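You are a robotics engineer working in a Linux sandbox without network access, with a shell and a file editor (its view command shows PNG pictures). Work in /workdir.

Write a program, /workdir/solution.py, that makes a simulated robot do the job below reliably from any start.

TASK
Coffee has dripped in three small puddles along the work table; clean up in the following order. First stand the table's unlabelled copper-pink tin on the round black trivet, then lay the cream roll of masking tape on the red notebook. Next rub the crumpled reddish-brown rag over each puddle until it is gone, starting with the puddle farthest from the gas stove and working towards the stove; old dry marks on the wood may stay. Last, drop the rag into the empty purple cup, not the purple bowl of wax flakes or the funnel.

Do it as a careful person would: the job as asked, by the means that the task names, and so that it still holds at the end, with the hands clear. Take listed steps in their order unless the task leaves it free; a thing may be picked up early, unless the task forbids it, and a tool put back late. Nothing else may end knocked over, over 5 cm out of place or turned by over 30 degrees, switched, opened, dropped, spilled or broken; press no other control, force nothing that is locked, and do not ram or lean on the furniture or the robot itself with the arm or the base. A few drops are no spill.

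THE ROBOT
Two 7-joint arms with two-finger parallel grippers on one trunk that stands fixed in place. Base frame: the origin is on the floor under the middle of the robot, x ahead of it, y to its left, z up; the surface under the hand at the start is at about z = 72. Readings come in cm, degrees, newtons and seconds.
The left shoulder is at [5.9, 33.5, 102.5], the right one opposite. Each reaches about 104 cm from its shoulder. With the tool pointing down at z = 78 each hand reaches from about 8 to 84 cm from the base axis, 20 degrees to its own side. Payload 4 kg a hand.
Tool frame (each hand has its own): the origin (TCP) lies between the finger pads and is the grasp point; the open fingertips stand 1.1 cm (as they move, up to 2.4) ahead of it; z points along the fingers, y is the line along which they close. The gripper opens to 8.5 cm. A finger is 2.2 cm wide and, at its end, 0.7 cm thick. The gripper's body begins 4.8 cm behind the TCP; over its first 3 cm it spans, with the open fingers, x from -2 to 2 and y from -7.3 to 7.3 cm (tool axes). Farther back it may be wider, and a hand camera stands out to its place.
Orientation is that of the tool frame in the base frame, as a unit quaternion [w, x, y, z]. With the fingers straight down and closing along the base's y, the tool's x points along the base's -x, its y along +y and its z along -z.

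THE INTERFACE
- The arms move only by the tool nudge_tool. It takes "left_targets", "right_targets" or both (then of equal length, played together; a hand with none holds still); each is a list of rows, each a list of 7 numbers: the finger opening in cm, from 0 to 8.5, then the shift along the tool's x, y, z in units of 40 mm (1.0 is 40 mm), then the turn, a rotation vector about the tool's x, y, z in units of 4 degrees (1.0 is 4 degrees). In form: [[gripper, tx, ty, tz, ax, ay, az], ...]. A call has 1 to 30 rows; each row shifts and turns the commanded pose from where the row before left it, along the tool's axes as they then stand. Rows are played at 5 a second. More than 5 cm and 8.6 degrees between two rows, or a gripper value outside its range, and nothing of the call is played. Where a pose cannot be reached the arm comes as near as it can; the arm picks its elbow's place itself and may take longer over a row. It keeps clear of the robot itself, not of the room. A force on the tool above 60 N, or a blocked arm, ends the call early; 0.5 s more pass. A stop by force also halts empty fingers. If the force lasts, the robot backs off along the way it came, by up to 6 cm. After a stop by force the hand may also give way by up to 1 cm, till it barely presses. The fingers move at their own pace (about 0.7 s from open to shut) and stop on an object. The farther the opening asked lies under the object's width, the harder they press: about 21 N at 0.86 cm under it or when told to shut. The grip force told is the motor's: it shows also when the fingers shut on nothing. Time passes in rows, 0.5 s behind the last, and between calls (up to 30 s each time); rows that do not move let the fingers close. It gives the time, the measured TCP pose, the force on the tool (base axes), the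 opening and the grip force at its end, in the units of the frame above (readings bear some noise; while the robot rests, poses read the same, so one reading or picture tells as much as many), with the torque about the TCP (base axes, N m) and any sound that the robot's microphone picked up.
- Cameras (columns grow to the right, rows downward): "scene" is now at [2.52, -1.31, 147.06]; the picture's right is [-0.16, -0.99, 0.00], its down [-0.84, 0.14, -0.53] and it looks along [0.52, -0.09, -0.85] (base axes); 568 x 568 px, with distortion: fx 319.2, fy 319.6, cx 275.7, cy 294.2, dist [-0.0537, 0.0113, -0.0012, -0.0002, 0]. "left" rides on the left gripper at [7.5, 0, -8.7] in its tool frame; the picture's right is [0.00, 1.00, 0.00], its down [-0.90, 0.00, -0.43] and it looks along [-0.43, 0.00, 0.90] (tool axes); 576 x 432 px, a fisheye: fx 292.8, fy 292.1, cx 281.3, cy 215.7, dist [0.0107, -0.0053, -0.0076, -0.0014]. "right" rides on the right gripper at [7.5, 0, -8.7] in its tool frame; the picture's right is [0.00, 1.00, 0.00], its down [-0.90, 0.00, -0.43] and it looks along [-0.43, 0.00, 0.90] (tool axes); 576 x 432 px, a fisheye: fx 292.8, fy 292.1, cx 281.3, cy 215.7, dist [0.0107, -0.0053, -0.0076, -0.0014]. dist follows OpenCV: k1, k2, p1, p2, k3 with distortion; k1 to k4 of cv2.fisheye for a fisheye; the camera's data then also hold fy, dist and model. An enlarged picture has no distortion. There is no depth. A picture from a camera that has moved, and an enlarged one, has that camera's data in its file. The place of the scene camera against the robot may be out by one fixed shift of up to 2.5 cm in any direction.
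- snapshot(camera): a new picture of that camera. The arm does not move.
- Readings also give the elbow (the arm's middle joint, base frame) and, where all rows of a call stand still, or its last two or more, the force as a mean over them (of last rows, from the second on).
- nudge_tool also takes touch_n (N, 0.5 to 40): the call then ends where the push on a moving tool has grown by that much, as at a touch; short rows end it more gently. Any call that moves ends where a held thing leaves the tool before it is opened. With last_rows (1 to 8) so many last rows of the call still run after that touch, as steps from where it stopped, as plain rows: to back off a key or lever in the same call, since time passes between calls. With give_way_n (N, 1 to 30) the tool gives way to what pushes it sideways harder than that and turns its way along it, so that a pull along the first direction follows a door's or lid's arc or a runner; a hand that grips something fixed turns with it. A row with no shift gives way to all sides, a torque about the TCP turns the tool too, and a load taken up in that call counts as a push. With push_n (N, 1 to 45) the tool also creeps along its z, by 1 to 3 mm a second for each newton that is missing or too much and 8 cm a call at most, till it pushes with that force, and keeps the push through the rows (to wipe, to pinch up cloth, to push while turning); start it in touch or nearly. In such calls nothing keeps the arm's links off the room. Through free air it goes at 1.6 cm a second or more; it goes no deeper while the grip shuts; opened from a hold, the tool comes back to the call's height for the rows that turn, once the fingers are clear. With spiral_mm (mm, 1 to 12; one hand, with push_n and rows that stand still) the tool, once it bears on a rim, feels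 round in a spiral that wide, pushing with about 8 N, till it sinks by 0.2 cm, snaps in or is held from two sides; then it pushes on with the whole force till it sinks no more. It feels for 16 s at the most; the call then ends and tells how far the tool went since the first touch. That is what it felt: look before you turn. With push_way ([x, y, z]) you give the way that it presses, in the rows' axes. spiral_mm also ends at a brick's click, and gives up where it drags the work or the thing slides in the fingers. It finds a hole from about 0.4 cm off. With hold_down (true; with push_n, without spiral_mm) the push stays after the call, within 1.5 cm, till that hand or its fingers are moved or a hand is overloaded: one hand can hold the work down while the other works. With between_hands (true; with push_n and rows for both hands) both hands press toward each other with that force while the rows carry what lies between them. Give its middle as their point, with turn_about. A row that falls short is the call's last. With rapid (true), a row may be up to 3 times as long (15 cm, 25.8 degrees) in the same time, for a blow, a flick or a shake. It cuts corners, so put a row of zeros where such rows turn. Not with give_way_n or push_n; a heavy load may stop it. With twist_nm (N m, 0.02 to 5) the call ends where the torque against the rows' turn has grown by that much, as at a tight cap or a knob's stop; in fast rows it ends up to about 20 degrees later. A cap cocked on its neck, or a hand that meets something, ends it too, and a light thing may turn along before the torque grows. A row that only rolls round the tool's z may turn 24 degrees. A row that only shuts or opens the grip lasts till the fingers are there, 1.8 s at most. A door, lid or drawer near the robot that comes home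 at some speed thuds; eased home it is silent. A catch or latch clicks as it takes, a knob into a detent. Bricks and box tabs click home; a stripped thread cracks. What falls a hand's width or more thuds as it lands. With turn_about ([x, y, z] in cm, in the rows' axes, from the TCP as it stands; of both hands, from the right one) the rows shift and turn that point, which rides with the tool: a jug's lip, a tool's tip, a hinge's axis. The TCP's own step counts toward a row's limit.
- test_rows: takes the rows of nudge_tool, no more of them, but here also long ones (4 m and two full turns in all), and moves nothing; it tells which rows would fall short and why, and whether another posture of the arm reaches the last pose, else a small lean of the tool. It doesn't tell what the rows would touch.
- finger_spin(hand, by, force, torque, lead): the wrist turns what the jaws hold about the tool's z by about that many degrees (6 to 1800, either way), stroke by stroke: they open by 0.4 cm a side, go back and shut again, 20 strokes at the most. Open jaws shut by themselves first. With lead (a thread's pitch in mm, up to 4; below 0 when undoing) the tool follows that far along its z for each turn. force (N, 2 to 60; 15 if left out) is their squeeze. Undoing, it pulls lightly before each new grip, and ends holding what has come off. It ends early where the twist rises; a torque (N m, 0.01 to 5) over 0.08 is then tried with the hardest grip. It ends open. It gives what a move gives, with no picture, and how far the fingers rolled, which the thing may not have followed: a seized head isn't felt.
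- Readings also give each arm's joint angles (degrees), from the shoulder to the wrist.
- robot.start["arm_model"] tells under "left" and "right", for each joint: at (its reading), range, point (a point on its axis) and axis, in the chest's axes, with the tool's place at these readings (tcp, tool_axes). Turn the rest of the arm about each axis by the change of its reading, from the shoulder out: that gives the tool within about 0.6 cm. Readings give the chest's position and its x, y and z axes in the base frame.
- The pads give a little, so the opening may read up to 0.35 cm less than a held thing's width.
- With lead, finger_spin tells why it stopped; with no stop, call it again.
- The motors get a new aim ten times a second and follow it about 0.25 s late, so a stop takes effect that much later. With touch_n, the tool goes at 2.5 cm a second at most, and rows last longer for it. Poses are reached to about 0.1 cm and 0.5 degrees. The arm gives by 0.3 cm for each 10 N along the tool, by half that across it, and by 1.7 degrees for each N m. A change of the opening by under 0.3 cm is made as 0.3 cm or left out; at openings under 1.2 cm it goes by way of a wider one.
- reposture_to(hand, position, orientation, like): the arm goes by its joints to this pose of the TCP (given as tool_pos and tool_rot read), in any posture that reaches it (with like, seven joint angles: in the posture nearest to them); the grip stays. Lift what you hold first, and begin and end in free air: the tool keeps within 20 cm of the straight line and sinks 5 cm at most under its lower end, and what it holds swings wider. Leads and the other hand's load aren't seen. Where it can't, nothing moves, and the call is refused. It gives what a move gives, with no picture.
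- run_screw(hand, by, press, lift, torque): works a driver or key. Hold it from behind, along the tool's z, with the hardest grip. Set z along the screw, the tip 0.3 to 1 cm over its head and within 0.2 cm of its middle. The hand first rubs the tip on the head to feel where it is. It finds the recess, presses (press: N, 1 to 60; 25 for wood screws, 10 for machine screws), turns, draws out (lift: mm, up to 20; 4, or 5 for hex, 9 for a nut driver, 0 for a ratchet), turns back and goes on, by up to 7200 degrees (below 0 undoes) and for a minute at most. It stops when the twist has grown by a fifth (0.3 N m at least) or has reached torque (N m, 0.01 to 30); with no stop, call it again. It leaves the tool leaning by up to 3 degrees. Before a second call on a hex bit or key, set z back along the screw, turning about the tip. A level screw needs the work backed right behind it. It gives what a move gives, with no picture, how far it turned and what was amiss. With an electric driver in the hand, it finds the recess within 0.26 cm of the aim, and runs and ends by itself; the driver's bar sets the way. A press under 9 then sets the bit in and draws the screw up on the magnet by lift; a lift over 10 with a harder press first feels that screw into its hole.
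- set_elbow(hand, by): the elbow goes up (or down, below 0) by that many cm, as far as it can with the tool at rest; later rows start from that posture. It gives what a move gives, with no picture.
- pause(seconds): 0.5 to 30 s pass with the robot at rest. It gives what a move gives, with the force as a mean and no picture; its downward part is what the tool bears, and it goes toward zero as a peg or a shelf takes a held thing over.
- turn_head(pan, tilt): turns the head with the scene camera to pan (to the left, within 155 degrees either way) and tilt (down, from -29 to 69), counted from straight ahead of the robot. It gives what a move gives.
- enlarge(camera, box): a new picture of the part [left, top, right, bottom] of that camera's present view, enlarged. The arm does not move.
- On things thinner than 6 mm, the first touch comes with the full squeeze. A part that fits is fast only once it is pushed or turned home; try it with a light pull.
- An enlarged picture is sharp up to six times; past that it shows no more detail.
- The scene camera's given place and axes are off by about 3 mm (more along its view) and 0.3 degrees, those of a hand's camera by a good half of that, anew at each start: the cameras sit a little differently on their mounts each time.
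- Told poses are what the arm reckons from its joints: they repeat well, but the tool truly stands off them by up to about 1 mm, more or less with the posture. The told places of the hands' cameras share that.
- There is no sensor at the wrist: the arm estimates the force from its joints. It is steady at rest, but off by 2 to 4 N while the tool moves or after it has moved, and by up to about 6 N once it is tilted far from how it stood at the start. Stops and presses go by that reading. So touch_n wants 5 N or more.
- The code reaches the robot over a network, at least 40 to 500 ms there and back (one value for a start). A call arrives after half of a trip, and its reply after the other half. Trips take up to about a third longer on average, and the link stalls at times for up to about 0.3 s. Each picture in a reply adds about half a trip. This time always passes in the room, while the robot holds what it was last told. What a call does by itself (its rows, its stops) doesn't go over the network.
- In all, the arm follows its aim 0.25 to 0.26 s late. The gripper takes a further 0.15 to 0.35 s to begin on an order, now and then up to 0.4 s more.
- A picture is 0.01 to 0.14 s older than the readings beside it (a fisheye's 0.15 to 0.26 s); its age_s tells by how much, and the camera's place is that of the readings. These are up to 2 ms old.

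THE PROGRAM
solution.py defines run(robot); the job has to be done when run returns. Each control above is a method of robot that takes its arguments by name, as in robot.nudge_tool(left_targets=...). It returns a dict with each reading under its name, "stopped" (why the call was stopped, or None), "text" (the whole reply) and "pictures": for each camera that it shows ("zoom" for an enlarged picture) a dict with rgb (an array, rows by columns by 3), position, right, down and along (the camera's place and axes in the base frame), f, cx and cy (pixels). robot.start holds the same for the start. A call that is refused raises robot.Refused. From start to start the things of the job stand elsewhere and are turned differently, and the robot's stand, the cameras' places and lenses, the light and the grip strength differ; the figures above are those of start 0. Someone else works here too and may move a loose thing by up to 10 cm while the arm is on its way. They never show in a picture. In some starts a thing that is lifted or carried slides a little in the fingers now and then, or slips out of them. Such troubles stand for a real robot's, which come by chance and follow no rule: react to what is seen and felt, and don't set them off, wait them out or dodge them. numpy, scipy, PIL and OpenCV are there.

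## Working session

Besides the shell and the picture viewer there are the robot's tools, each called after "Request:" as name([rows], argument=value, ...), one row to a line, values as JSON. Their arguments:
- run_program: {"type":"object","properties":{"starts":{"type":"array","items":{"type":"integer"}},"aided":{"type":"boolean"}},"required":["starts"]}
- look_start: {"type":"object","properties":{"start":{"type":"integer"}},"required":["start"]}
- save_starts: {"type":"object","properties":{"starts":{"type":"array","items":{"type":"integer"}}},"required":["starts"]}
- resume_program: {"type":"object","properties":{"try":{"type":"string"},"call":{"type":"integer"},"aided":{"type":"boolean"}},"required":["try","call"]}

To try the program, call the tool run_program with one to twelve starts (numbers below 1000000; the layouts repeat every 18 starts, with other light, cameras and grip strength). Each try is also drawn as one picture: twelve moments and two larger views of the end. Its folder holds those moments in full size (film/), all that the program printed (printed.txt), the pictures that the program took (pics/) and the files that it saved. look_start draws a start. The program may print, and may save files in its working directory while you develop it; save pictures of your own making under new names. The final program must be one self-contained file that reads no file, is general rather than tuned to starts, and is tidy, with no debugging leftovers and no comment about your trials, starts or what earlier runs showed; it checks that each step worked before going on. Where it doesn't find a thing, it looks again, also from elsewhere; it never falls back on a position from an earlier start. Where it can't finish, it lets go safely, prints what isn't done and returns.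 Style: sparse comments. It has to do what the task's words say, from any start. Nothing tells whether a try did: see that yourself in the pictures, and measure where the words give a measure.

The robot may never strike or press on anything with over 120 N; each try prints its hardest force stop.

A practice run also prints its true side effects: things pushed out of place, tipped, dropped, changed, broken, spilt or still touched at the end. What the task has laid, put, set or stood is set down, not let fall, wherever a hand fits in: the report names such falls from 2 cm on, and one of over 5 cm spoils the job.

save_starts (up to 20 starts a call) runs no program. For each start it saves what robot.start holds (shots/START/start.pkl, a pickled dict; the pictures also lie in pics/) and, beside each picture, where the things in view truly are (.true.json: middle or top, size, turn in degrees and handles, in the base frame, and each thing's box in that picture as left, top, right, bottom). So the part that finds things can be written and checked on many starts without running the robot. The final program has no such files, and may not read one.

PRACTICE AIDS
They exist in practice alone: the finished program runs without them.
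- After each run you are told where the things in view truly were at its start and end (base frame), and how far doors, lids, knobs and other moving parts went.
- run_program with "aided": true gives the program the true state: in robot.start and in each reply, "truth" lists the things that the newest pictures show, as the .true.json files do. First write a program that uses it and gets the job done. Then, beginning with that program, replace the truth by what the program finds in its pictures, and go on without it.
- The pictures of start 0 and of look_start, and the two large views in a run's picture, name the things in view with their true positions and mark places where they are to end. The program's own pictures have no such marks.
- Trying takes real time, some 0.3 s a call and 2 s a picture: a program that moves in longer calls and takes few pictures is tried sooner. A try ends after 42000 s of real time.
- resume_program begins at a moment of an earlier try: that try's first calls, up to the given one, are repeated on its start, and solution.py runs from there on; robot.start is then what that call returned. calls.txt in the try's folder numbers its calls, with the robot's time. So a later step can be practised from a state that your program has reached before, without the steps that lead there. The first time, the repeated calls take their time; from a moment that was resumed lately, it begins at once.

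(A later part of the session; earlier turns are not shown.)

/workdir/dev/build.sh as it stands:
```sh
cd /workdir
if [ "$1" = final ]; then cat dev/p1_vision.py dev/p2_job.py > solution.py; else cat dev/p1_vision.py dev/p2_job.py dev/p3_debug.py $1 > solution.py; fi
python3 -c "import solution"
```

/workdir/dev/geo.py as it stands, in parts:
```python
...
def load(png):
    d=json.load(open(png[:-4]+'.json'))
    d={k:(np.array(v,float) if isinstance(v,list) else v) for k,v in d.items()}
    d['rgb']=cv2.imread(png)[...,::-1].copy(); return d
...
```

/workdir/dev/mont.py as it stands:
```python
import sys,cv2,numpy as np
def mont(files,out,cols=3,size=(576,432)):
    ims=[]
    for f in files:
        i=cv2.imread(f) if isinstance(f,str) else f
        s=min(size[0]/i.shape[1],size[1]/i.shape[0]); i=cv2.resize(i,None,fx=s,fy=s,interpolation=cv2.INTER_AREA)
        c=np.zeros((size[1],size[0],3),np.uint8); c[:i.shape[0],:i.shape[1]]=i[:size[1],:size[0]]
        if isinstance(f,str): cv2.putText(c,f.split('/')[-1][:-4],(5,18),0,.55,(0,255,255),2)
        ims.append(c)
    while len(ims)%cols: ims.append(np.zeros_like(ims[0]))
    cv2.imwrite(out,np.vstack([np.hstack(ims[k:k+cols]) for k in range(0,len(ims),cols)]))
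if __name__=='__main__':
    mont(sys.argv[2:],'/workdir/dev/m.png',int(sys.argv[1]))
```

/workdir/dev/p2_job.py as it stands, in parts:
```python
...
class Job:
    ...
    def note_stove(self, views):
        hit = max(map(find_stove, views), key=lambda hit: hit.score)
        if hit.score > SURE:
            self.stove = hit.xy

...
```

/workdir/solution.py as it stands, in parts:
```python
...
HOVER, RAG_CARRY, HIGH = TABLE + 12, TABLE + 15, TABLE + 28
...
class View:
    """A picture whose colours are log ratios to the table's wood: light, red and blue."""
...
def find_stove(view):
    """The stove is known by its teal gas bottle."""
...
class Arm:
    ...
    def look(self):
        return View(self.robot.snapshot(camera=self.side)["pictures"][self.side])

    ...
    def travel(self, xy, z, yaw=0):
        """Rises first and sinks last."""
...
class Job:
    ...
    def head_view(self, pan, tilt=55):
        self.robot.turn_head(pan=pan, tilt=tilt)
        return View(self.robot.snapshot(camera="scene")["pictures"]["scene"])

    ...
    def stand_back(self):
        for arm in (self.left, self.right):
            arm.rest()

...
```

Request:
run_program(starts=[0,25,19,100,101,102,103,104])

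```text
start 0: the program ran to its end; ended at 90 s after 63 calls; force stops 0; side effects: none; picture: runs/014_start0/film.png
truly, at the start (base frame, cm): empty tin middle [38.0, -3.0, 74.7], turned -90.0 degrees; trivet top [33.6, -41.2, 73.8], turned -164.0 degrees; masking tape roll middle [38.0, 20.0, 72.9], turned -90.0 degrees; notebook middle [68.8, 1.0, 72.3], turned -76.0 degrees; rag middle [55.0, 15.1, 72.8], its own corners [[50.5, 18.7, 72.5], [51.6, 11.7, 72.0], [59.0, 11.6, 72.5], [59.1, 18.4, 72.6]], 62% lying open; plastic cup middle [53.6, 30.9, 74.8], turned 169.0 degrees; tin lid middle [38.0, -3.0, 76.9], turned -90.0 degrees; fresh tissue middle [62.9, -25.0, 72.1], its own corners [[58.1, -19.5, 72.1], [57.0, -29.4, 72.0], [67.3, -30.5, 72.0], [68.2, -20.6, 72.0]], 100% lying open; spoon middle [64.0, -13.5, 72.9], turned 6.0 degrees; strip of masking tape middle [41.9, 21.3, 72.9], turned 108.0 degrees; tin lid middle [79.5, -25.0, 76.9], turned -50.0 degrees; notebook cover middle [68.8, 1.0, 72.6], turned to -0.0 degrees (shut 0.0, open 178.0); crumpled tissue middle [65.5, 37.4, 72.9], its own corners [[62.8, 41.0, 72.6], [63.4, 34.7, 72.0], [68.2, 34.4, 72.0], [67.6, 39.9, 72.1]], 61% lying open; empty tin middle [79.5, -25.0, 74.7], turned -50.0 degrees; scale power button middle [75.7, 21.7, 74.4], slid to -0.0 (shut 0.0, open 0.1); scale tare button middle [76.0, 20.0, 74.4], slid to -0.0 (shut 0.0, open 0.1)
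truly, at the end (base frame, cm): empty tin middle [33.6, -41.2, 76.5], turned -90.0 degrees; trivet top [33.6, -41.2, 73.8], turned -164.0 degrees; masking tape roll middle [68.6, 1.2, 73.6], turned -87.0 degrees; notebook middle [68.8, 1.0, 72.3], turned -75.0 degrees; rag middle [55.0, 15.1, 72.8], its own corners [[50.5, 18.7, 72.5], [51.6, 11.7, 72.0], [59.0, 11.6, 72.5], [59.1, 18.4, 72.6]], 62% lying open; plastic cup middle [53.6, 30.9, 74.8], turned 169.0 degrees; tin lid middle [33.6, -41.2, 78.7], turned -90.0 degrees; trivet middle [33.6, -41.2, 72.9], turned -164.0 degrees; strip of masking tape middle [43.0, 22.2, 72.0], turned 112.0 degrees; crumpled tissue middle [65.5, 37.4, 72.9], its own corners [[62.8, 41.0, 72.6], [63.4, 34.7, 72.0], [68.2, 34.4, 72.0], [67.6, 39.9, 72.1]], 61% lying open; tape label middle [53.0, -60.2, 72.2], turned -99.0 degrees; tape label middle [56.2, -60.2, 72.3], turned -86.0 degrees; fresh tissue middle [62.9, -25.0, 72.1], its own corners [[58.1, -19.5, 72.1], [57.0, -29.4, 72.0], [67.3, -30.5, 72.0], [68.2, -20.6, 72.0]], 100% lying open; tape label middle [59.4, -60.2, 72.2], turned -79.0 degrees; tongs middle [71.5, -52.5, 73.5], turned 4.0 degrees; lighter middle [74.4, 41.8, 72.6], turned -60.0 degrees
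truly, parts that move: notebook cover turns from 0 (shut) to 178 (open) degrees: -0 at the start, -0 to -0 on the way, -0 at the end; scale power button slides from 0 (shut) to 1 (open) mm: -0 at the start, -0 to -0 on the way, -0 at the end; scale tare button slides from 0 (shut) to 1 (open) mm: -0 at the start, -0 to -0 on the way, -0 at the end; lighter button slides from 0 (shut) to 4 (open) mm: -0 at the start, -0 to -0 on the way, -0 at the end; scale light button slides from 0 (shut) to 1 (open) mm: -0 at the start, -0 to -0 on the way, -0 at the end
Done: tin on the trivet
Done: tape on the notebook
Stopped, as the stove was not found. Not done: puddles wiped, rag in the cup, last check

start 25: the program ran to its end; ended at 225 s after 125 calls; force stops 0; side effects: none; picture: runs/014_start25/film.png
truly, at the start (base frame, cm): empty tin middle [38.0, -8.0, 74.7], turned -90.0 degrees; trivet top [39.8, -33.2, 73.8], turned -154.0 degrees; masking tape roll middle [38.0, 15.0, 72.9], turned -90.0 degrees; notebook middle [68.8, -4.0, 72.3], turned -76.0 degrees; rag middle [55.0, 10.1, 72.8], its own corners [[50.5, 13.7, 72.5], [51.6, 6.7, 72.0], [59.0, 6.6, 72.5], [59.1, 13.4, 72.6]], 62% lying open; plastic cup middle [54.2, 32.0, 74.8], turned -136.0 degrees; tin lid middle [38.0, -8.0, 76.9], turned -90.0 degrees; crumpled tissue middle [65.5, 32.4, 72.9], its own corners [[62.8, 36.0, 72.6], [63.4, 29.7, 72.0], [68.2, 29.4, 72.0], [67.6, 34.9, 72.1]], 61% lying open; trivet middle [39.8, -33.2, 72.9], turned -154.0 degrees; lighter middle [74.4, 36.8, 72.6], turned -60.0 degrees; spoon middle [64.0, -18.5, 72.9], turned 6.0 degrees; fresh tissue middle [62.9, -30.0, 72.1], its own corners [[58.1, -24.5, 72.1], [57.0, -34.4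, 72.0], [67.3, -35.5, 72.0], [68.2, -25.6, 72.0]], 100% lying open
truly, at the end (base frame, cm): empty tin middle [39.8, -33.3, 76.5], turned -90.0 degrees; masking tape roll middle [68.6, -4.3, 73.6], turned -83.0 degrees; notebook middle [68.8, -4.0, 72.3], turned -76.0 degrees; rag middle [54.3, 31.7, 73.6], its own corners [[51.5, 33.0, 73.3], [51.4, 29.7, 74.3], [56.1, 28.6, 75.1], [57.0, 32.8, 74.6]], 29% lying open; plastic cup middle [54.2, 32.0, 74.8], turned -136.0 degrees; tin lid middle [39.8, -33.3, 78.7], turned -90.0 degrees; trivet middle [39.8, -33.2, 72.9], turned -154.0 degrees; strip of masking tape middle [43.0, 16.8, 72.0], turned 113.0 degrees; crumpled tissue middle [65.5, 32.4, 72.9], its own corners [[62.8, 36.0, 72.6], [63.4, 29.7, 72.0], [68.2, 29.4, 72.0], [67.6, 34.9, 72.1]], 61% lying open; fresh tissue middle [62.9, -30.0, 72.1], its own corners [[58.1, -24.5, 72.1], [57.0, -34.4, 72.0], [67.3, -35.5, 72.0], [68.2, -25.6, 72.0]], 100% lying open; tape label middle [53.0, -65.2, 72.2], turned -99.0 degrees; tape label middle [56.2, -65.2, 72.3], turned -86.0 degrees; tape label middle [59.4, -65.2, 72.2], turned -79.0 degrees; lighter middle [74.4, 36.8, 72.6], turned -60.0 degrees; tongs middle [71.5, -57.5, 73.5], turned 4.0 degrees; spoon middle [64.0, -18.5, 72.9], turned 6.0 degrees
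truly, parts that move: notebook cover turns from 0 (shut) to 178 (open) degrees: -0 at the start, -0 to -0 on the way, -0 at the end; scale power button slides from 0 (shut) to 1 (open) mm: -0 at the start, -0 to -0 on the way, -0 at the end; scale light button slides from 0 (shut) to 1 (open) mm: -0 at the start, -0 to -0 on the way, -0 at the end; scale tare button slides from 0 (shut) to 1 (open) mm: -0 at the start, -0 to -0 on the way, -0 at the end; lighter button slides from 0 (shut) to 4 (open) mm: -0 at the start, -0 to -0 on the way, -0 at the end
Done: tin on the trivet
Done: tape on the notebook
Done: puddles wiped
Done: rag in the cup
Done: last check

start 19: the program ran to its end; ended at 209 s after 114 calls; force stops 0; side effects: none; picture: runs/014_start19/film.png
truly, at the start (base frame, cm): empty tin middle [33.0, -3.0, 74.7], turned -90.0 degrees; trivet top [32.3, -24.5, 73.8], turned -152.0 degrees; masking tape roll middle [33.0, 20.0, 72.9], turned -90.0 degrees; notebook middle [63.8, 1.0, 72.3], turned -76.0 degrees; rag middle [50.0, 15.1, 72.8], its own corners [[45.5, 18.7, 72.5], [46.6, 11.7, 72.0], [54.0, 11.6, 72.5], [54.1, 18.4, 72.6]], 62% lying open; plastic cup middle [48.7, 37.0, 74.8], turned -64.0 degrees; crumpled tissue middle [60.5, 37.4, 72.9], its own corners [[57.8, 41.0, 72.6], [58.4, 34.7, 72.0], [63.2, 34.4, 72.0], [62.6, 39.9, 72.1]], 61% lying open; tin lid middle [33.0, -3.0, 76.9], turned -90.0 degrees; lighter middle [69.4, 41.8, 72.6], turned -60.0 degrees; strip of masking tape middle [36.9, 21.3, 72.9], turned 108.0 degrees; trivet middle [32.3, -24.5, 72.9], turned -152.0 degrees; tin lid middle [70.5, 49.6, 72.6], turned -90.0 degrees; spoon middle [59.0, -13.5, 72.9], turned 6.0 degrees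; fresh tissue middle [57.9, -25.0, 72.1], its own corners [[53.1, -19.5, 72.1], [52.0, -29.4, 72.0], [62.3, -30.5, 72.0], [63.2, -20.6, 72.0]], 100% lying open; wooden stick middle [78.6, 37.8, 76.5], turned -148.0 degrees; probe thermometer middle [75.1, 58.0, 72.8], turned 22.0 degrees
truly, at the end (base frame, cm): empty tin middle [32.4, -24.5, 76.5], turned -90.0 degrees; trivet top [32.3, -24.5, 73.8], turned -152.0 degrees; masking tape roll middle [63.5, 1.1, 73.6], turned -93.0 degrees; notebook middle [63.9, 1.0, 72.3], turned -76.0 degrees; rag middle [48.6, 37.3, 73.6], its own corners [[47.7, 40.2, 75.5], [46.0, 34.6, 73.8], [49.7, 33.6, 73.9], [50.8, 39.2, 74.9]], 32% lying open; plastic cup middle [48.7, 37.0, 74.8], turned -64.0 degrees; tin lid middle [32.4, -24.5, 78.7], turned -90.0 degrees; crumpled tissue middle [60.5, 37.4, 72.9], its own corners [[57.8, 41.0, 72.6], [58.4, 34.7, 72.0], [63.2, 34.4, 72.0], [62.6, 39.9, 72.1]], 61% lying open; strip of masking tape middle [37.7, 21.6, 72.0], turned 105.0 degrees; trivet middle [32.3, -24.5, 72.9], turned -152.0 degrees; fresh tissue middle [57.9, -25.0, 72.1], its own corners [[53.1, -19.5, 72.1], [52.0, -29.4, 72.0], [62.3, -30.5, 72.0], [63.2, -20.6, 72.0]], 100% lying open; tape label middle [48.0, -60.2, 72.2], turned -99.0 degrees; tape label middle [51.2, -60.2, 72.3], turned -86.0 degrees; tape label middle [54.4, -60.2, 72.2], turned -79.0 degrees; tongs middle [66.5, -52.5, 73.5], turned 4.0 degrees; lighter middle [69.4, 41.8, 72.6], turned -60.0 degrees
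truly, parts that move: scale power button slides from 0 (shut) to 1 (open) mm: -0 at the start, -0 to -0 on the way, -0 at the end; scale tare button slides from 0 (shut) to 1 (open) mm: -0 at the start, -0 to -0 on the way, -0 at the end; notebook cover turns from 0 (shut) to 178 (open) degrees: -0 at the start, -0 to -0 on the way, -0 at the end; lighter button slides from 0 (shut) to 4 (open) mm: -0 at the start, -0 to -0 on the way, -0 at the end; scale light button slides from 0 (shut) to 1 (open) mm: -0 at the start, -0 to -0 on the way, -0 at the end
Done: tin on the trivet
Done: tape on the notebook
Done: puddles wiped
Done: rag in the cup
Done: last check

start 100: the program ran to its end; ended at 211 s after 116 calls; force stops 0; side effects: none; picture: runs/014_start100/film.png
truly, at the start (base frame, cm): empty tin middle [38.0, -13.0, 74.7], turned -90.0 degrees; trivet top [35.0, -35.7, 73.8], turned -69.0 degrees; masking tape roll middle [36.4, 10.3, 72.9], turned -12.0 degrees; notebook middle [68.8, -9.0, 72.3], turned -76.0 degrees; rag middle [55.0, 5.1, 72.8], its own corners [[50.5, 8.7, 72.5], [51.6, 1.7, 72.0], [59.0, 1.6, 72.5], [59.0, 8.4, 72.6]], 62% lying open; plastic cup middle [59.0, 14.5, 74.8], turned -178.0 degrees; fresh tissue middle [62.9, -35.0, 72.1], its own corners [[58.0, -29.5, 72.1], [57.0, -39.4, 72.0], [67.3, -40.5, 72.0], [68.2, -30.6, 72.0]], 100% lying open; spoon middle [64.0, -23.5, 72.9], turned 6.0 degrees; trivet middle [35.0, -35.7, 72.9], turned -69.0 degrees; tin lid middle [38.0, -13.0, 76.9], turned -90.0 degrees; tin lid middle [79.5, -35.0, 76.9], turned -50.0 degrees; strip of masking tape middle [36.0, 14.4, 72.9], turned -174.0 degrees; empty tin middle [79.5, -35.0, 74.7], turned -50.0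 degrees; tin lid middle [84.5, -26.5, 76.9], turned -90.0 degrees; notebook cover middle [68.8, -9.0, 72.6], turned to -0.0 degrees (shut 0.0, open 178.0); empty tin middle [84.5, -26.5, 74.7], turned -90.0 degrees
truly, at the end (base frame, cm): empty tin middle [35.1, -35.7, 76.5], turned -90.0 degrees; trivet top [35.0, -35.7, 73.8], turned -69.0 degrees; masking tape roll middle [68.8, -10.6, 73.6], turned -10.0 degrees; notebook middle [68.9, -8.9, 72.3], turned -75.0 degrees; rag middle [59.0, 14.0, 73.1], its own corners [[57.0, 15.4, 72.4], [56.3, 12.7, 74.4], [59.6, 11.3, 72.6], [61.9, 15.8, 74.5]], 22% lying open; plastic cup middle [59.0, 14.5, 74.8], turned -178.0 degrees; tin lid middle [35.1, -35.7, 78.7], turned -90.0 degrees; trivet middle [35.0, -35.7, 72.9], turned -69.0 degrees; fresh tissue middle [62.9, -35.0, 72.1], its own corners [[58.0, -29.5, 72.1], [57.0, -39.4, 72.0], [67.3, -40.5, 72.0], [68.2, -30.6, 72.0]], 100% lying open; crumpled tissue middle [65.5, 27.4, 72.9], its own corners [[62.8, 31.0, 72.6], [63.4, 24.7, 72.0], [68.2, 24.4, 72.0], [67.6, 29.9, 72.1]], 61% lying open; spoon middle [64.0, -23.5, 72.9], turned 6.0 degrees; lighter middle [74.4, 31.8, 72.6], turned -60.0 degrees; tape label middle [53.0, -70.2, 72.2], turned -99.0 degrees; tin lid middle [75.5, 39.6, 72.6], turned -90.0 degrees; tin lid middle [79.5, -35.0, 76.9], turned -50.0 degrees; probe thermometer middle [80.1, 48.0, 72.8], turned 22.0 degrees
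truly, parts that move: notebook cover turns from 0 (shut) to 178 (open) degrees: -0 at the start, -0 to -0 on the way, -0 at the end; scale light button slides from 0 (shut) to 1 (open) mm: -0 at the start, -0 to -0 on the way, -0 at the end; scale tare button slides from 0 (shut) to 1 (open) mm: -0 at the start, -0 to -0 on the way, -0 at the end; scale power button slides from 0 (shut) to 1 (open) mm: -0 at the start, -0 to -0 on the way, -0 at the end; lighter button slides from 0 (shut) to 4 (open) mm: -0 at the start, -0 to -0 on the way, -0 at the end
Done: tin on the trivet
Done: tape on the notebook
Done: puddles wiped
Done: rag in the cup
Done: last check

start 101: the program ran to its end; ended at 189 s after 115 calls; force stops 0; side effects: none; picture: runs/014_start101/film.png
truly, at the start (base frame, cm): empty tin middle [33.0, -13.0, 74.7], turned -90.0 degrees; trivet top [28.2, -39.5, 73.8], turned -164.0 degrees; masking tape roll middle [33.0, 10.0, 72.9], turned -90.0 degrees; notebook middle [63.8, -9.0, 72.3], turned -76.0 degrees; rag middle [50.0, 5.1, 72.8], its own corners [[45.5, 8.7, 72.5], [46.6, 1.7, 72.0], [54.0, 1.6, 72.5], [54.0, 8.4, 72.6]], 62% lying open; plastic cup middle [53.8, 38.3, 74.8], turned -89.0 degrees; tin lid middle [33.0, -13.0, 76.9], turned -90.0 degrees; fresh tissue middle [57.9, -35.0, 72.1], its own corners [[53.0, -29.5, 72.1], [52.0, -39.4, 72.0], [62.3, -40.5, 72.0], [63.2, -30.6, 72.0]], 100% lying open; spoon middle [59.0, -23.5, 72.9], turned 6.0 degrees; strip of masking tape middle [36.9, 11.3, 72.9], turned 108.0 degrees; trivet middle [28.2, -39.5, 72.9], turned -164.0 degrees; tin lid middle [74.5, -35.0, 76.9], turned -50.0 degrees; notebook cover middle [63.8, -9.0, 72.6], turned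 to -0.0 degrees (shut 0.0, open 178.0); crumpled tissue middle [60.5, 27.4, 72.9], its own corners [[57.8, 31.0, 72.6], [58.4, 24.7, 72.0], [63.2, 24.4, 72.0], [62.6, 29.9, 72.1]], 61% lying open; empty tin middle [74.5, -35.0, 74.7], turned -50.0 degrees; tin lid middle [79.5, -26.5, 76.9], turned -90.0 degrees
truly, at the end (base frame, cm): empty tin middle [28.3, -39.8, 76.5], turned -90.0 degrees; trivet top [28.2, -39.5, 73.8], turned -164.0 degrees; masking tape roll middle [63.6, -9.0, 73.6], turned -86.0 degrees; notebook middle [63.9, -9.0, 72.3], turned -76.0 degrees; rag middle [53.8, 38.5, 73.7], its own corners [[52.6, 41.3, 75.7], [51.8, 35.7, 73.7], [54.6, 35.0, 74.6], [56.0, 40.4, 74.8]], 31% lying open; plastic cup middle [53.8, 38.3, 74.8], turned -89.0 degrees; tin lid middle [28.3, -39.8, 78.7], turned -90.0 degrees; trivet middle [28.2, -39.5, 72.9], turned -164.0 degrees; fresh tissue middle [57.9, -35.0, 72.1], its own corners [[53.0, -29.5, 72.1], [52.0, -39.4, 72.0], [62.3, -40.5, 72.0], [63.2, -30.6, 72.0]], 100% lying open; crumpled tissue middle [60.5, 27.4, 72.9], its own corners [[57.8, 31.0, 72.6], [58.4, 24.7, 72.0], [63.2, 24.4, 72.0], [62.6, 29.9, 72.1]], 61% lying open; spoon middle [59.0, -23.5, 72.9], turned 6.0 degrees; strip of masking tape middle [38.0, 12.0, 72.0], turned 112.0 degrees; lighter middle [69.4, 31.8, 72.6], turned -60.0 degrees; tin lid middle [74.5, -35.0, 76.9], turned -50.0 degrees; tin lid middle [70.5, 39.6, 72.6], turned -90.0 degrees; probe thermometer middle [75.1, 48.0, 72.8], turned 22.0 degrees
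truly, parts that move: notebook cover turns from 0 (shut) to 178 (open) degrees: -0 at the start, -0 to -0 on the way, -0 at the end; scale light button slides from 0 (shut) to 1 (open) mm: -0 at the start, -0 to -0 on the way, -0 at the end; scale tare button slides from 0 (shut) to 1 (open) mm: -0 at the start, -0 to -0 on the way, -0 at the end; scale power button slides from 0 (shut) to 1 (open) mm: -0 at the start, -0 to -0 on the way, -0 at the end; lighter button slides from 0 (shut) to 4 (open) mm: -0 at the start, -0 to -0 on the way, -0 at the end
Done: tin on the trivet
Done: tape on the notebook
Done: puddles wiped
Done: rag in the cup
Done: last check

start 102: the program ran to its end; ended at 194 s after 125 calls; force stops 0; side effects: none; picture: runs/014_start102/film.png
truly, at the start (base frame, cm): empty tin middle [38.0, -8.0, 74.7], turned -90.0 degrees; trivet top [40.2, -47.2, 73.8], turned 128.0 degrees; masking tape roll middle [37.5, 15.1, 72.9], turned -76.0 degrees; notebook middle [68.8, -4.0, 72.3], turned -76.0 degrees; rag middle [55.0, 10.1, 72.8], its own corners [[50.5, 13.7, 72.5], [51.6, 6.7, 72.0], [59.0, 6.6, 72.5], [59.1, 13.4, 72.6]], 62% lying open; plastic cup middle [61.1, 44.3, 74.8], turned 103.0 degrees; tin lid middle [38.0, -8.0, 76.9], turned -90.0 degrees; crumpled tissue middle [65.5, 32.4, 72.9], its own corners [[62.8, 36.0, 72.6], [63.4, 29.7, 72.0], [68.2, 29.4, 72.0], [67.6, 34.9, 72.1]], 61% lying open; spoon middle [64.0, -18.5, 72.9], turned 6.0 degrees; fresh tissue middle [62.9, -30.0, 72.1], its own corners [[58.1, -24.5, 72.1], [57.0, -34.4, 72.0], [67.3, -35.5, 72.0], [68.2, -25.6, 72.0]], 100% lying open; strip of masking tape middle [41.0, 17.3, 72.9], turned 122.0 degrees; notebook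 cover middle [68.8, -4.0, 72.6], turned to -0.0 degrees (shut 0.0, open 178.0); scale power button middle [75.7, 16.7, 74.4], slid to -0.0 (shut 0.0, open 0.1); lighter middle [74.4, 36.8, 72.6], turned -60.0 degrees; tin lid middle [79.5, -30.0, 76.9], turned -50.0 degrees; scale tare button middle [76.0, 15.0, 74.4], slid to -0.0 (shut 0.0, open 0.1)
truly, at the end (base frame, cm): empty tin middle [40.1, -47.3, 76.5], turned -90.0 degrees; trivet top [40.2, -47.2, 73.8], turned 128.0 degrees; masking tape roll middle [69.0, -3.8, 73.6], turned -67.0 degrees; notebook middle [68.8, -4.0, 72.3], turned -75.0 degrees; rag middle [60.7, 44.6, 73.6], its own corners [[59.8, 47.1, 76.0], [59.0, 42.0, 73.7], [61.8, 41.3, 73.9], [63.9, 46.1, 74.1]], 31% lying open; plastic cup middle [61.1, 44.3, 74.8], turned 103.0 degrees; tin lid middle [40.1, -47.3, 78.7], turned -90.0 degrees; trivet middle [40.2, -47.2, 72.9], turned 128.0 degrees; strip of masking tape middle [42.0, 18.6, 72.0], turned 131.0 degrees; crumpled tissue middle [65.5, 32.4, 72.9], its own corners [[62.8, 36.0, 72.6], [63.4, 29.7, 72.0], [68.2, 29.4, 72.0], [67.6, 34.9, 72.1]], 61% lying open; fresh tissue middle [62.9, -30.0, 72.1], its own corners [[58.1, -24.5, 72.1], [57.0, -34.4, 72.0], [67.3, -35.5, 72.0], [68.2, -25.6, 72.0]], 100% lying open; tape label middle [53.0, -65.2, 72.2], turned -99.0 degrees; tape label middle [56.2, -65.2, 72.3], turned -86.0 degrees; tape label middle [59.4, -65.2, 72.2], turned -79.0 degrees; lighter middle [74.4, 36.8, 72.6], turned -60.0 degrees; tongs middle [71.5, -57.5, 73.5], turned 4.0 degrees
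truly, parts that move: notebook cover turns from 0 (shut) to 178 (open) degrees: -0 at the start, -0 to -0 on the way, -0 at the end; scale power button slides from 0 (shut) to 1 (open) mm: -0 at the start, -0 to -0 on the way, -0 at the end; scale tare button slides from 0 (shut) to 1 (open) mm: -0 at the start, -0 to -0 on the way, -0 at the end; scale light button slides from 0 (shut) to 1 (open) mm: -0 at the start, -0 to -0 on the way, -0 at the end; lighter button slides from 0 (shut) to 4 (open) mm: -0 at the start, -0 to -0 on the way, -0 at the end
Done: tin on the trivet
Done: tape on the notebook
Done: puddles wiped
Done: rag in the cup
Done: last check

start 103: the program ran to its end; ended at 223 s after 117 calls; force stops 0; side effects: none; picture: runs/014_start103/film.png
truly, at the start (base frame, cm): empty tin middle [33.0, -8.0, 74.7], turned -90.0 degrees; trivet top [32.1, -31.0, 73.8], turned 131.0 degrees; masking tape roll middle [33.2, 17.0, 72.9], turned -92.0 degrees; notebook middle [63.8, -4.0, 72.3], turned -76.0 degrees; rag middle [50.0, 10.1, 72.8], its own corners [[45.5, 13.7, 72.5], [46.6, 6.7, 72.0], [54.0, 6.6, 72.5], [54.1, 13.4, 72.6]], 62% lying open; plastic cup middle [46.5, 49.5, 74.8], turned -96.0 degrees; tin lid middle [33.0, -8.0, 76.9], turned -90.0 degrees; strip of masking tape middle [37.2, 18.1, 72.9], turned 106.0 degrees; crumpled tissue middle [60.5, 32.4, 72.9], its own corners [[57.8, 36.0, 72.6], [58.4, 29.7, 72.0], [63.2, 29.4, 72.0], [62.6, 34.9, 72.1]], 61% lying open; scale power button middle [70.7, 16.7, 74.4], slid to -0.0 (shut 0.0, open 0.1); scale tare button middle [71.0, 15.0, 74.4], slid to -0.0 (shut 0.0, open 0.1); scale light button middle [71.2, 13.3, 74.4], slid to -0.0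 (shut 0.0, open 0.1); spoon middle [59.0, -18.5, 72.9], turned 6.0 degrees; lighter middle [69.4, 36.8, 72.6], turned -60.0 degrees; notebook cover middle [63.8, -4.0, 72.6], turned to -0.0 degrees (shut 0.0, open 178.0); wooden stick middle [78.4, 25.3, 76.5], turned -108.0 degrees
truly, at the end (base frame, cm): empty tin middle [32.1, -31.1, 76.5], turned -90.0 degrees; trivet top [32.1, -31.0, 73.8], turned 131.0 degrees; masking tape roll middle [63.4, -4.3, 73.6], turned -91.0 degrees; notebook middle [63.8, -4.0, 72.3], turned -76.0 degrees; rag middle [46.2, 49.8, 73.7], its own corners [[43.6, 52.0, 75.0], [43.9, 47.1, 74.2], [49.2, 46.9, 75.3], [48.8, 51.7, 72.6]], 30% lying open; plastic cup middle [46.5, 49.6, 74.8], turned -96.0 degrees; tin lid middle [32.1, -31.1, 78.7], turned -90.0 degrees; strip of masking tape middle [48.6, 24.8, 72.0], turned -34.0 degrees; trivet middle [32.1, -31.0, 72.9], turned 131.0 degrees; crumpled tissue middle [60.5, 32.4, 72.9], its own corners [[57.8, 36.0, 72.6], [58.4, 29.7, 72.0], [63.2, 29.4, 72.0], [62.6, 34.9, 72.1]], 61% lying open; fresh tissue middle [57.9, -30.0, 72.1], its own corners [[53.1, -24.5, 72.1], [52.0, -34.4, 72.0], [62.3, -35.5, 72.0], [63.2, -25.6, 72.0]], 100% lying open; lighter middle [69.4, 36.8, 72.6], turned -60.0 degrees; tape label middle [48.0, -65.2, 72.2], turned -99.0 degrees; tape label middle [51.2, -65.2, 72.3], turned -86.0 degrees; tongs middle [66.5, -57.5, 73.5], turned 4.0 degrees; tape label middle [54.4, -65.2, 72.2], turned -79.0 degrees
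truly, parts that move: scale power button slides from 0 (shut) to 1 (open) mm: -0 at the start, -0 to -0 on the way, -0 at the end; scale tare button slides from 0 (shut) to 1 (open) mm: -0 at the start, -0 to -0 on the way, -0 at the end; scale light button slides from 0 (shut) to 1 (open) mm: -0 at the start, -0 to -0 on the way, -0 at the end; notebook cover turns from 0 (shut) to 178 (open) degrees: -0 at the start, -0 to -0 on the way, -0 at the end; lighter button slides from 0 (shut) to 4 (open) mm: -0 at the start, -0 to -0 on the way, -0 at the end
Done: tin on the trivet
Done: tape on the notebook
Done: puddles wiped
Done: rag in the cup
Done: last check

start 104: the program ran to its end; ended at 250 s after 120 calls; force stops 0; side effects: none; picture: runs/014_start104/film.png
truly, at the start (base frame, cm): empty tin middle [43.0, -13.0, 74.7], turned -90.0 degrees; trivet top [46.8, -44.6, 73.8], turned -111.0 degrees; masking tape roll middle [43.3, 11.2, 72.9], turned 123.0 degrees; notebook middle [73.8, -9.0, 72.3], turned -76.0 degrees; rag middle [60.0, 5.1, 72.8], its own corners [[55.5, 8.7, 72.5], [56.6, 1.7, 72.0], [64.0, 1.6, 72.5], [64.0, 8.4, 72.6]], 62% lying open; plastic cup middle [66.8, 40.3, 74.8], turned -168.0 degrees; tin lid middle [43.0, -13.0, 76.9], turned -90.0 degrees; strip of masking tape middle [40.7, 8.0, 72.9], turned -39.0 degrees; crumpled tissue middle [70.5, 27.4, 72.9], its own corners [[67.8, 31.0, 72.6], [68.4, 24.7, 72.0], [73.2, 24.4, 72.0], [72.6, 29.9, 72.1]], 61% lying open; trivet middle [46.8, -44.6, 72.9], turned -111.0 degrees; fresh tissue middle [67.9, -35.0, 72.1], its own corners [[63.0, -29.5, 72.1], [62.0, -39.4, 72.0], [72.3, -40.5, 72.0], [73.2, -30.6, 72.0]], 100% lying open; spoon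 middle [69.0, -23.5, 72.9], turned 6.0 degrees; scale power button middle [80.7, 11.6, 74.4], slid to -0.0 (shut 0.0, open 0.1); scale tare button middle [81.0, 10.0, 74.4], slid to -0.0 (shut 0.0, open 0.1); paper tissue middle [76.5, -3.7, 72.0], its own corners [[69.3, -2.4, 72.0], [74.7, -10.8, 72.0], [83.7, -5.1, 72.0], [78.3, 3.3, 72.0]], 100% lying open; lighter middle [79.4, 31.8, 72.6], turned -60.0 degrees
truly, at the end (base frame, cm): empty tin middle [46.7, -44.2, 76.5], turned -90.0 degrees; masking tape roll middle [74.5, -9.0, 73.6], turned 135.0 degrees; notebook middle [73.8, -9.0, 72.3], turned -76.0 degrees; rag middle [66.8, 41.3, 73.8], its own corners [[65.2, 43.6, 75.8], [64.5, 38.3, 73.5], [69.5, 38.7, 72.7], [68.4, 43.0, 74.4]], 29% lying open; plastic cup middle [66.8, 40.7, 74.8], turned -168.0 degrees; tin lid middle [46.7, -44.2, 78.7], turned -90.0 degrees; trivet middle [46.8, -44.6, 72.9], turned -111.0 degrees; fresh tissue middle [67.9, -35.0, 72.1], its own corners [[63.0, -29.5, 72.1], [62.0, -39.4, 72.0], [72.3, -40.5, 72.0], [73.2, -30.6, 72.0]], 100% lying open; crumpled tissue middle [70.5, 27.4, 72.9], its own corners [[67.8, 31.0, 72.6], [68.4, 24.7, 72.0], [73.2, 24.4, 72.0], [72.6, 29.9, 72.1]], 61% lying open; spoon middle [69.0, -23.5, 72.9], turned 6.0 degrees; tape label middle [58.0, -70.2, 72.2], turned -99.0 degrees; tape label middle [61.2, -70.2, 72.3], turned -86.0 degrees; lighter middle [79.4, 31.8, 72.6], turned -60.0 degrees
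truly, parts that move: scale power button slides from 0 (shut) to 1 (open) mm: -0 at the start, -0 to -0 on the way, -0 at the end; scale tare button slides from 0 (shut) to 1 (open) mm: -0 at the start, -0 to -0 on the way, -0 at the end; notebook cover turns from 0 (shut) to 178 (open) degrees: -0 at the start, -0 to -0 on the way, -0 at the end; scale light button slides from 0 (shut) to 1 (open) mm: -0 at the start, -0 to -0 on the way, -0 at the end; lighter button slides from 0 (shut) to 4 (open) mm: -0 at the start, -0 to -0 on the way, -0 at the end
Done: tin on the trivet
Done: tape on the notebook
Done: puddles wiped
Done: rag in the cup
Done: last check
```

```bash
cd /workdir; grep find_stove runs/014_start0/detail.txt | tr -d '\n' | sed 's/find_stove//g; s/  */ /g'; echo; grep -h -m1 find_stove runs/01[014]_*/detail.txt | tr -d '\n'| sed 's/find_stove//g; s/  */ /g'; ls runs/014_start0/pics/*scene.png; python3 dev/mont.py 3 $(ls runs/014_start0/pics/*scene.png | sed -n '1p;2p;5p')
```

```text
 #0 [([114.1, 61.4], 0.0, 0.0)] #0 [([106.8, 95.6], 0.0, 0.0)] #0 [([86.2, 122.5], 0.08, 0.0)] #45 [([102.8, 107.0], 0.0, 0.0)] #45 [([118.7, 78.7], 0.0, 0.0)] #49 [([113.5, 61.0], 0.0, 0.0)] #49 [([72.2, 110.8], 0.0, 0.0)] #53 [([85.6, 115.3], 0.52, 0.0)] #53 [([95.8, 115.3], 0.1, 0.0)] #57 [([113.3, 56.3], 0.0, 0.0)] #57 [([119.2, 79.0], 0.0, 0.0)] #61 [([0.0, 0.0], 0.0, 0.0)] #61 [([72.2, 111.3], 0.0, 0.0)]
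 #0 [([85.2, 99.9], 1.0, 0.0)] #0 [([84.2, 101.9], 1.0, 0.0)] #0 [([93.2, 96.4], 1.0, 0.0)] #0 [([93.1, 110.3], 0.77, 0.0)] #0 [([90.4, 110.0], 1.0, 0.0)] #0 [([81.8, 110.3], 1.0, 0.0)] #0 [([87.7, 104.6], 1.0, 0.0)] #0 [([83.2, 99.4], 1.0, 0.0)] #0 [([91.0, 101.1], 1.0, 0.0)] #0 [([88.8, 101.0], 1.0, 0.0)] #0 [([87.3, 103.0], 1.0, 0.0)] #0 [([88.2, 99.9], 1.0, 0.0)] #0 [([84.7, 96.1], 1.0, 0.0)] #0 [([90.8, 103.7], 1.0, 0.0)] #0 [([88.9, 104.1], 1.0, 0.0)] #0 [([87.9, 99.5], 1.0, 0.0)] #0 [([114.1, 61.4], 0.0, 0.0)] #0 [([88.0, 99.0], 1.0, 0.0)] #0 [([83.3, 95.5], 1.0, 0.0)] #0 [([89.2, 104.5], 1.0, 0.0)] #0 [([84.3, 104.0], 1.0, 0.0)] #0 [([95.2, 94.6], 1.0, 0.0)] #0 [([81.8, 110.3], 1.0, 0.0)] #0 [([87.3, 103.0], 1.0, 0.0)]runs/014_start0/pics/000_scene.png
runs/014_start0/pics/055_scene.png
runs/014_start0/pics/059_scene.png
runs/014_start0/pics/063_scene.png
runs/014_start0/pics/068_scene.png
runs/014_start0/pics/073_scene.png
```

View /workdir/dev/m.png

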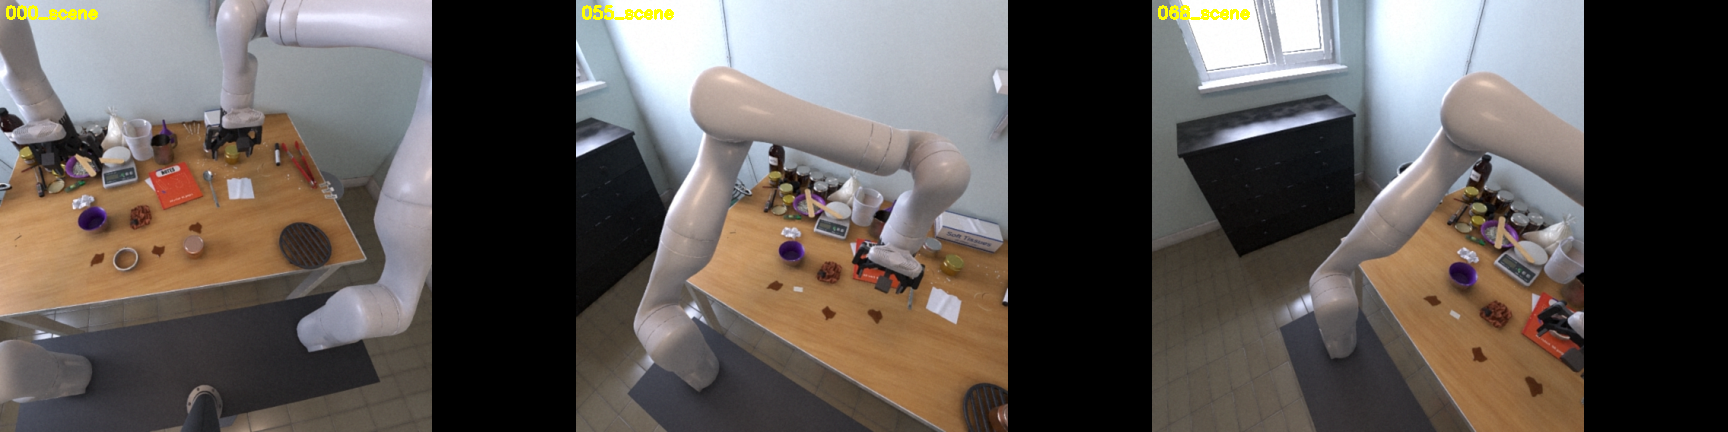

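```bash
cd /workdir; python3 - <<'E'
import pickle,sys
sys.path.insert(0,'.')
from solution import *
import numpy as np
out=[]
for i in range(58):
    s=pickle.load(open(f'shots/{i}/start.pkl','rb'))
    hs=[find_stove(View(p)) for p in s['pictures'].values()]
    h=max(hs,key=lambda h:h.score)
    if h.score<0.9: out.append((i,np.round(h.xy).tolist(),round(h.score,2),s['head pan, tilt']))
print(out)
E
cat > dev/t_stove.py <<'E'


def run(robot):
    job = Job(robot)
    job.stand_back()
    def say(tag, view):
        h = find_stove(view); print(tag, np.round(h.xy), round(h.score, 2))
    for pan, tilt in ((15, 50), (35, 45)):
        say(("head", pan), job.head_view(pan, tilt))
    arm = job.left
    say("rest", arm.look())
    for xy, yaw in (((50, 55), 20), ((55, 55), 70)):
        arm.travel(xy, HIGH + 5, yaw)
        say((xy, yaw), arm.look())
        say(("head", 35), job.head_view(35, 45))
E
bash dev/build.sh dev/t_stove.py
```

```text
[(0, [86.0, 122.0], 0.08, [-9.2, 58.0]), (5, [93.0, 110.0], 0.77, [-3.9, 59.0]), (9, [91.0, 93.0], 0.49, [-12.7, 56.9]), (28, [82.0, 113.0], 0.08, [-19.9, 60.0]), (36, [89.0, 111.0], 0.88, [-8.2, 59.5]), (54, [90.0, 113.0], 0.78, [-6.5, 65.5]), (55, [90.0, 114.0], 0.65, [8.9, 55.5]), (56, [112.0, 50.0], 0.0, [-15.0, 54.1])]
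```

Request:
run_program(starts=[0], aided=true)

```text
start 0: the program ran to its end; ended at 16 s after 15 calls; force stops 0; side effects: none; picture: runs/015_start0/film.png
truly, at the start (base frame, cm): empty tin middle [38.0, -3.0, 74.7], turned -90.0 degrees; trivet top [33.6, -41.2, 73.8], turned -164.0 degrees; masking tape roll middle [38.0, 20.0, 72.9], turned -90.0 degrees; notebook middle [68.8, 1.0, 72.3], turned -76.0 degrees; rag middle [55.0, 15.1, 72.8], its own corners [[50.5, 18.7, 72.5], [51.6, 11.7, 72.0], [59.0, 11.6, 72.5], [59.1, 18.4, 72.6]], 62% lying open; plastic cup middle [53.6, 30.9, 74.8], turned 169.0 degrees; tin lid middle [38.0, -3.0, 76.9], turned -90.0 degrees; fresh tissue middle [62.9, -25.0, 72.1], its own corners [[58.1, -19.5, 72.1], [57.0, -29.4, 72.0], [67.3, -30.5, 72.0], [68.2, -20.6, 72.0]], 100% lying open; spoon middle [64.0, -13.5, 72.9], turned 6.0 degrees; strip of masking tape middle [41.9, 21.3, 72.9], turned 108.0 degrees; tin lid middle [79.5, -25.0, 76.9], turned -50.0 degrees; notebook cover middle [68.8, 1.0, 72.6], turned to -0.0 degrees (shut 0.0, open 178.0); crumpled tissue middle [65.5, 37.4, 72.9], its own corners [[62.8, 41.0, 72.6], [63.4, 34.7, 72.0], [68.2, 34.4, 72.0], [67.6, 39.9, 72.1]], 61% lying open; empty tin middle [79.5, -25.0, 74.7], turned -50.0 degrees; scale power button middle [75.7, 21.7, 74.4], slid to -0.0 (shut 0.0, open 0.1); scale tare button middle [76.0, 20.0, 74.4], slid to -0.0 (shut 0.0, open 0.1)
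truly, at the end (base frame, cm): empty tin middle [38.0, -3.0, 74.7], turned -90.0 degrees; trivet top [33.6, -41.2, 73.8], turned -164.0 degrees; masking tape roll middle [38.0, 20.0, 72.9], turned -90.0 degrees; notebook middle [68.8, 1.0, 72.3], turned -76.0 degrees; rag middle [55.0, 15.1, 72.8], its own corners [[50.5, 18.7, 72.5], [51.6, 11.7, 72.0], [59.0, 11.6, 72.5], [59.1, 18.4, 72.6]], 62% lying open; plastic cup middle [53.6, 30.9, 74.8], turned 169.0 degrees; trivet middle [33.6, -41.2, 72.9], turned -164.0 degrees; tape label middle [53.0, -60.2, 72.2], turned -99.0 degrees; tape label middle [56.2, -60.2, 72.3], turned -86.0 degrees; fresh tissue middle [62.9, -25.0, 72.1], its own corners [[58.1, -19.5, 72.1], [57.0, -29.4, 72.0], [67.3, -30.5, 72.0], [68.2, -20.6, 72.0]], 100% lying open; tape label middle [59.4, -60.2, 72.2], turned -79.0 degrees; probe thermometer middle [80.1, 58.0, 72.8], turned 22.0 degrees; crumpled tissue middle [65.5, 37.4, 72.9], its own corners [[62.8, 41.0, 72.6], [63.4, 34.7, 72.0], [68.2, 34.4, 72.0], [67.6, 39.9, 72.1]], 61% lying open; tin lid middle [75.5, 49.6, 72.6], turned -90.0 degrees; tongs middle [71.5, -52.5, 73.5], turned 4.0 degrees; lighter middle [74.4, 41.8, 72.6], turned -60.0 degrees
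truly, parts that move: notebook cover turns from 0 (shut) to 178 (open) degrees: -0 at the start, -0 to -0 on the way, -0 at the end; scale power button slides from 0 (shut) to 1 (open) mm: -0 at the start, -0 to -0 on the way, -0 at the end; scale tare button slides from 0 (shut) to 1 (open) mm: -0 at the start, -0 to -0 on the way, -0 at the end
('head', 15) [ 88. 113.] 0.8
('head', 35) [ 91. 111.] 1.0
rest [ 71. 111.] 0.01
((50, 55), 20) [67. 96.] 0.68
('head', 35) [ 91. 111.] 1.0
((55, 55), 70) [97. 32.] 0.0
('head', 35) [ 91. 111.] 1.0
```

```bash
cd /workdir; ls runs/015_start0/pics/*.png | tr '\n' ' '; python3 dev/mont.py 3 $(ls runs/015_start0/pics/*.png | grep -v 000_ | sed -n '1p;2p;3p;4p;6p') shots/56/pics/000_scene.png
```

```text
runs/015_start0/pics/000_left.png runs/015_start0/pics/000_right.png runs/015_start0/pics/000_scene.png runs/015_start0/pics/005_scene.png runs/015_start0/pics/007_scene.png runs/015_start0/pics/008_left.png runs/015_start0/pics/010_left.png runs/015_start0/pics/012_scene.png runs/015_start0/pics/014_left.png runs/015_start0/pics/016_scene.png 
```

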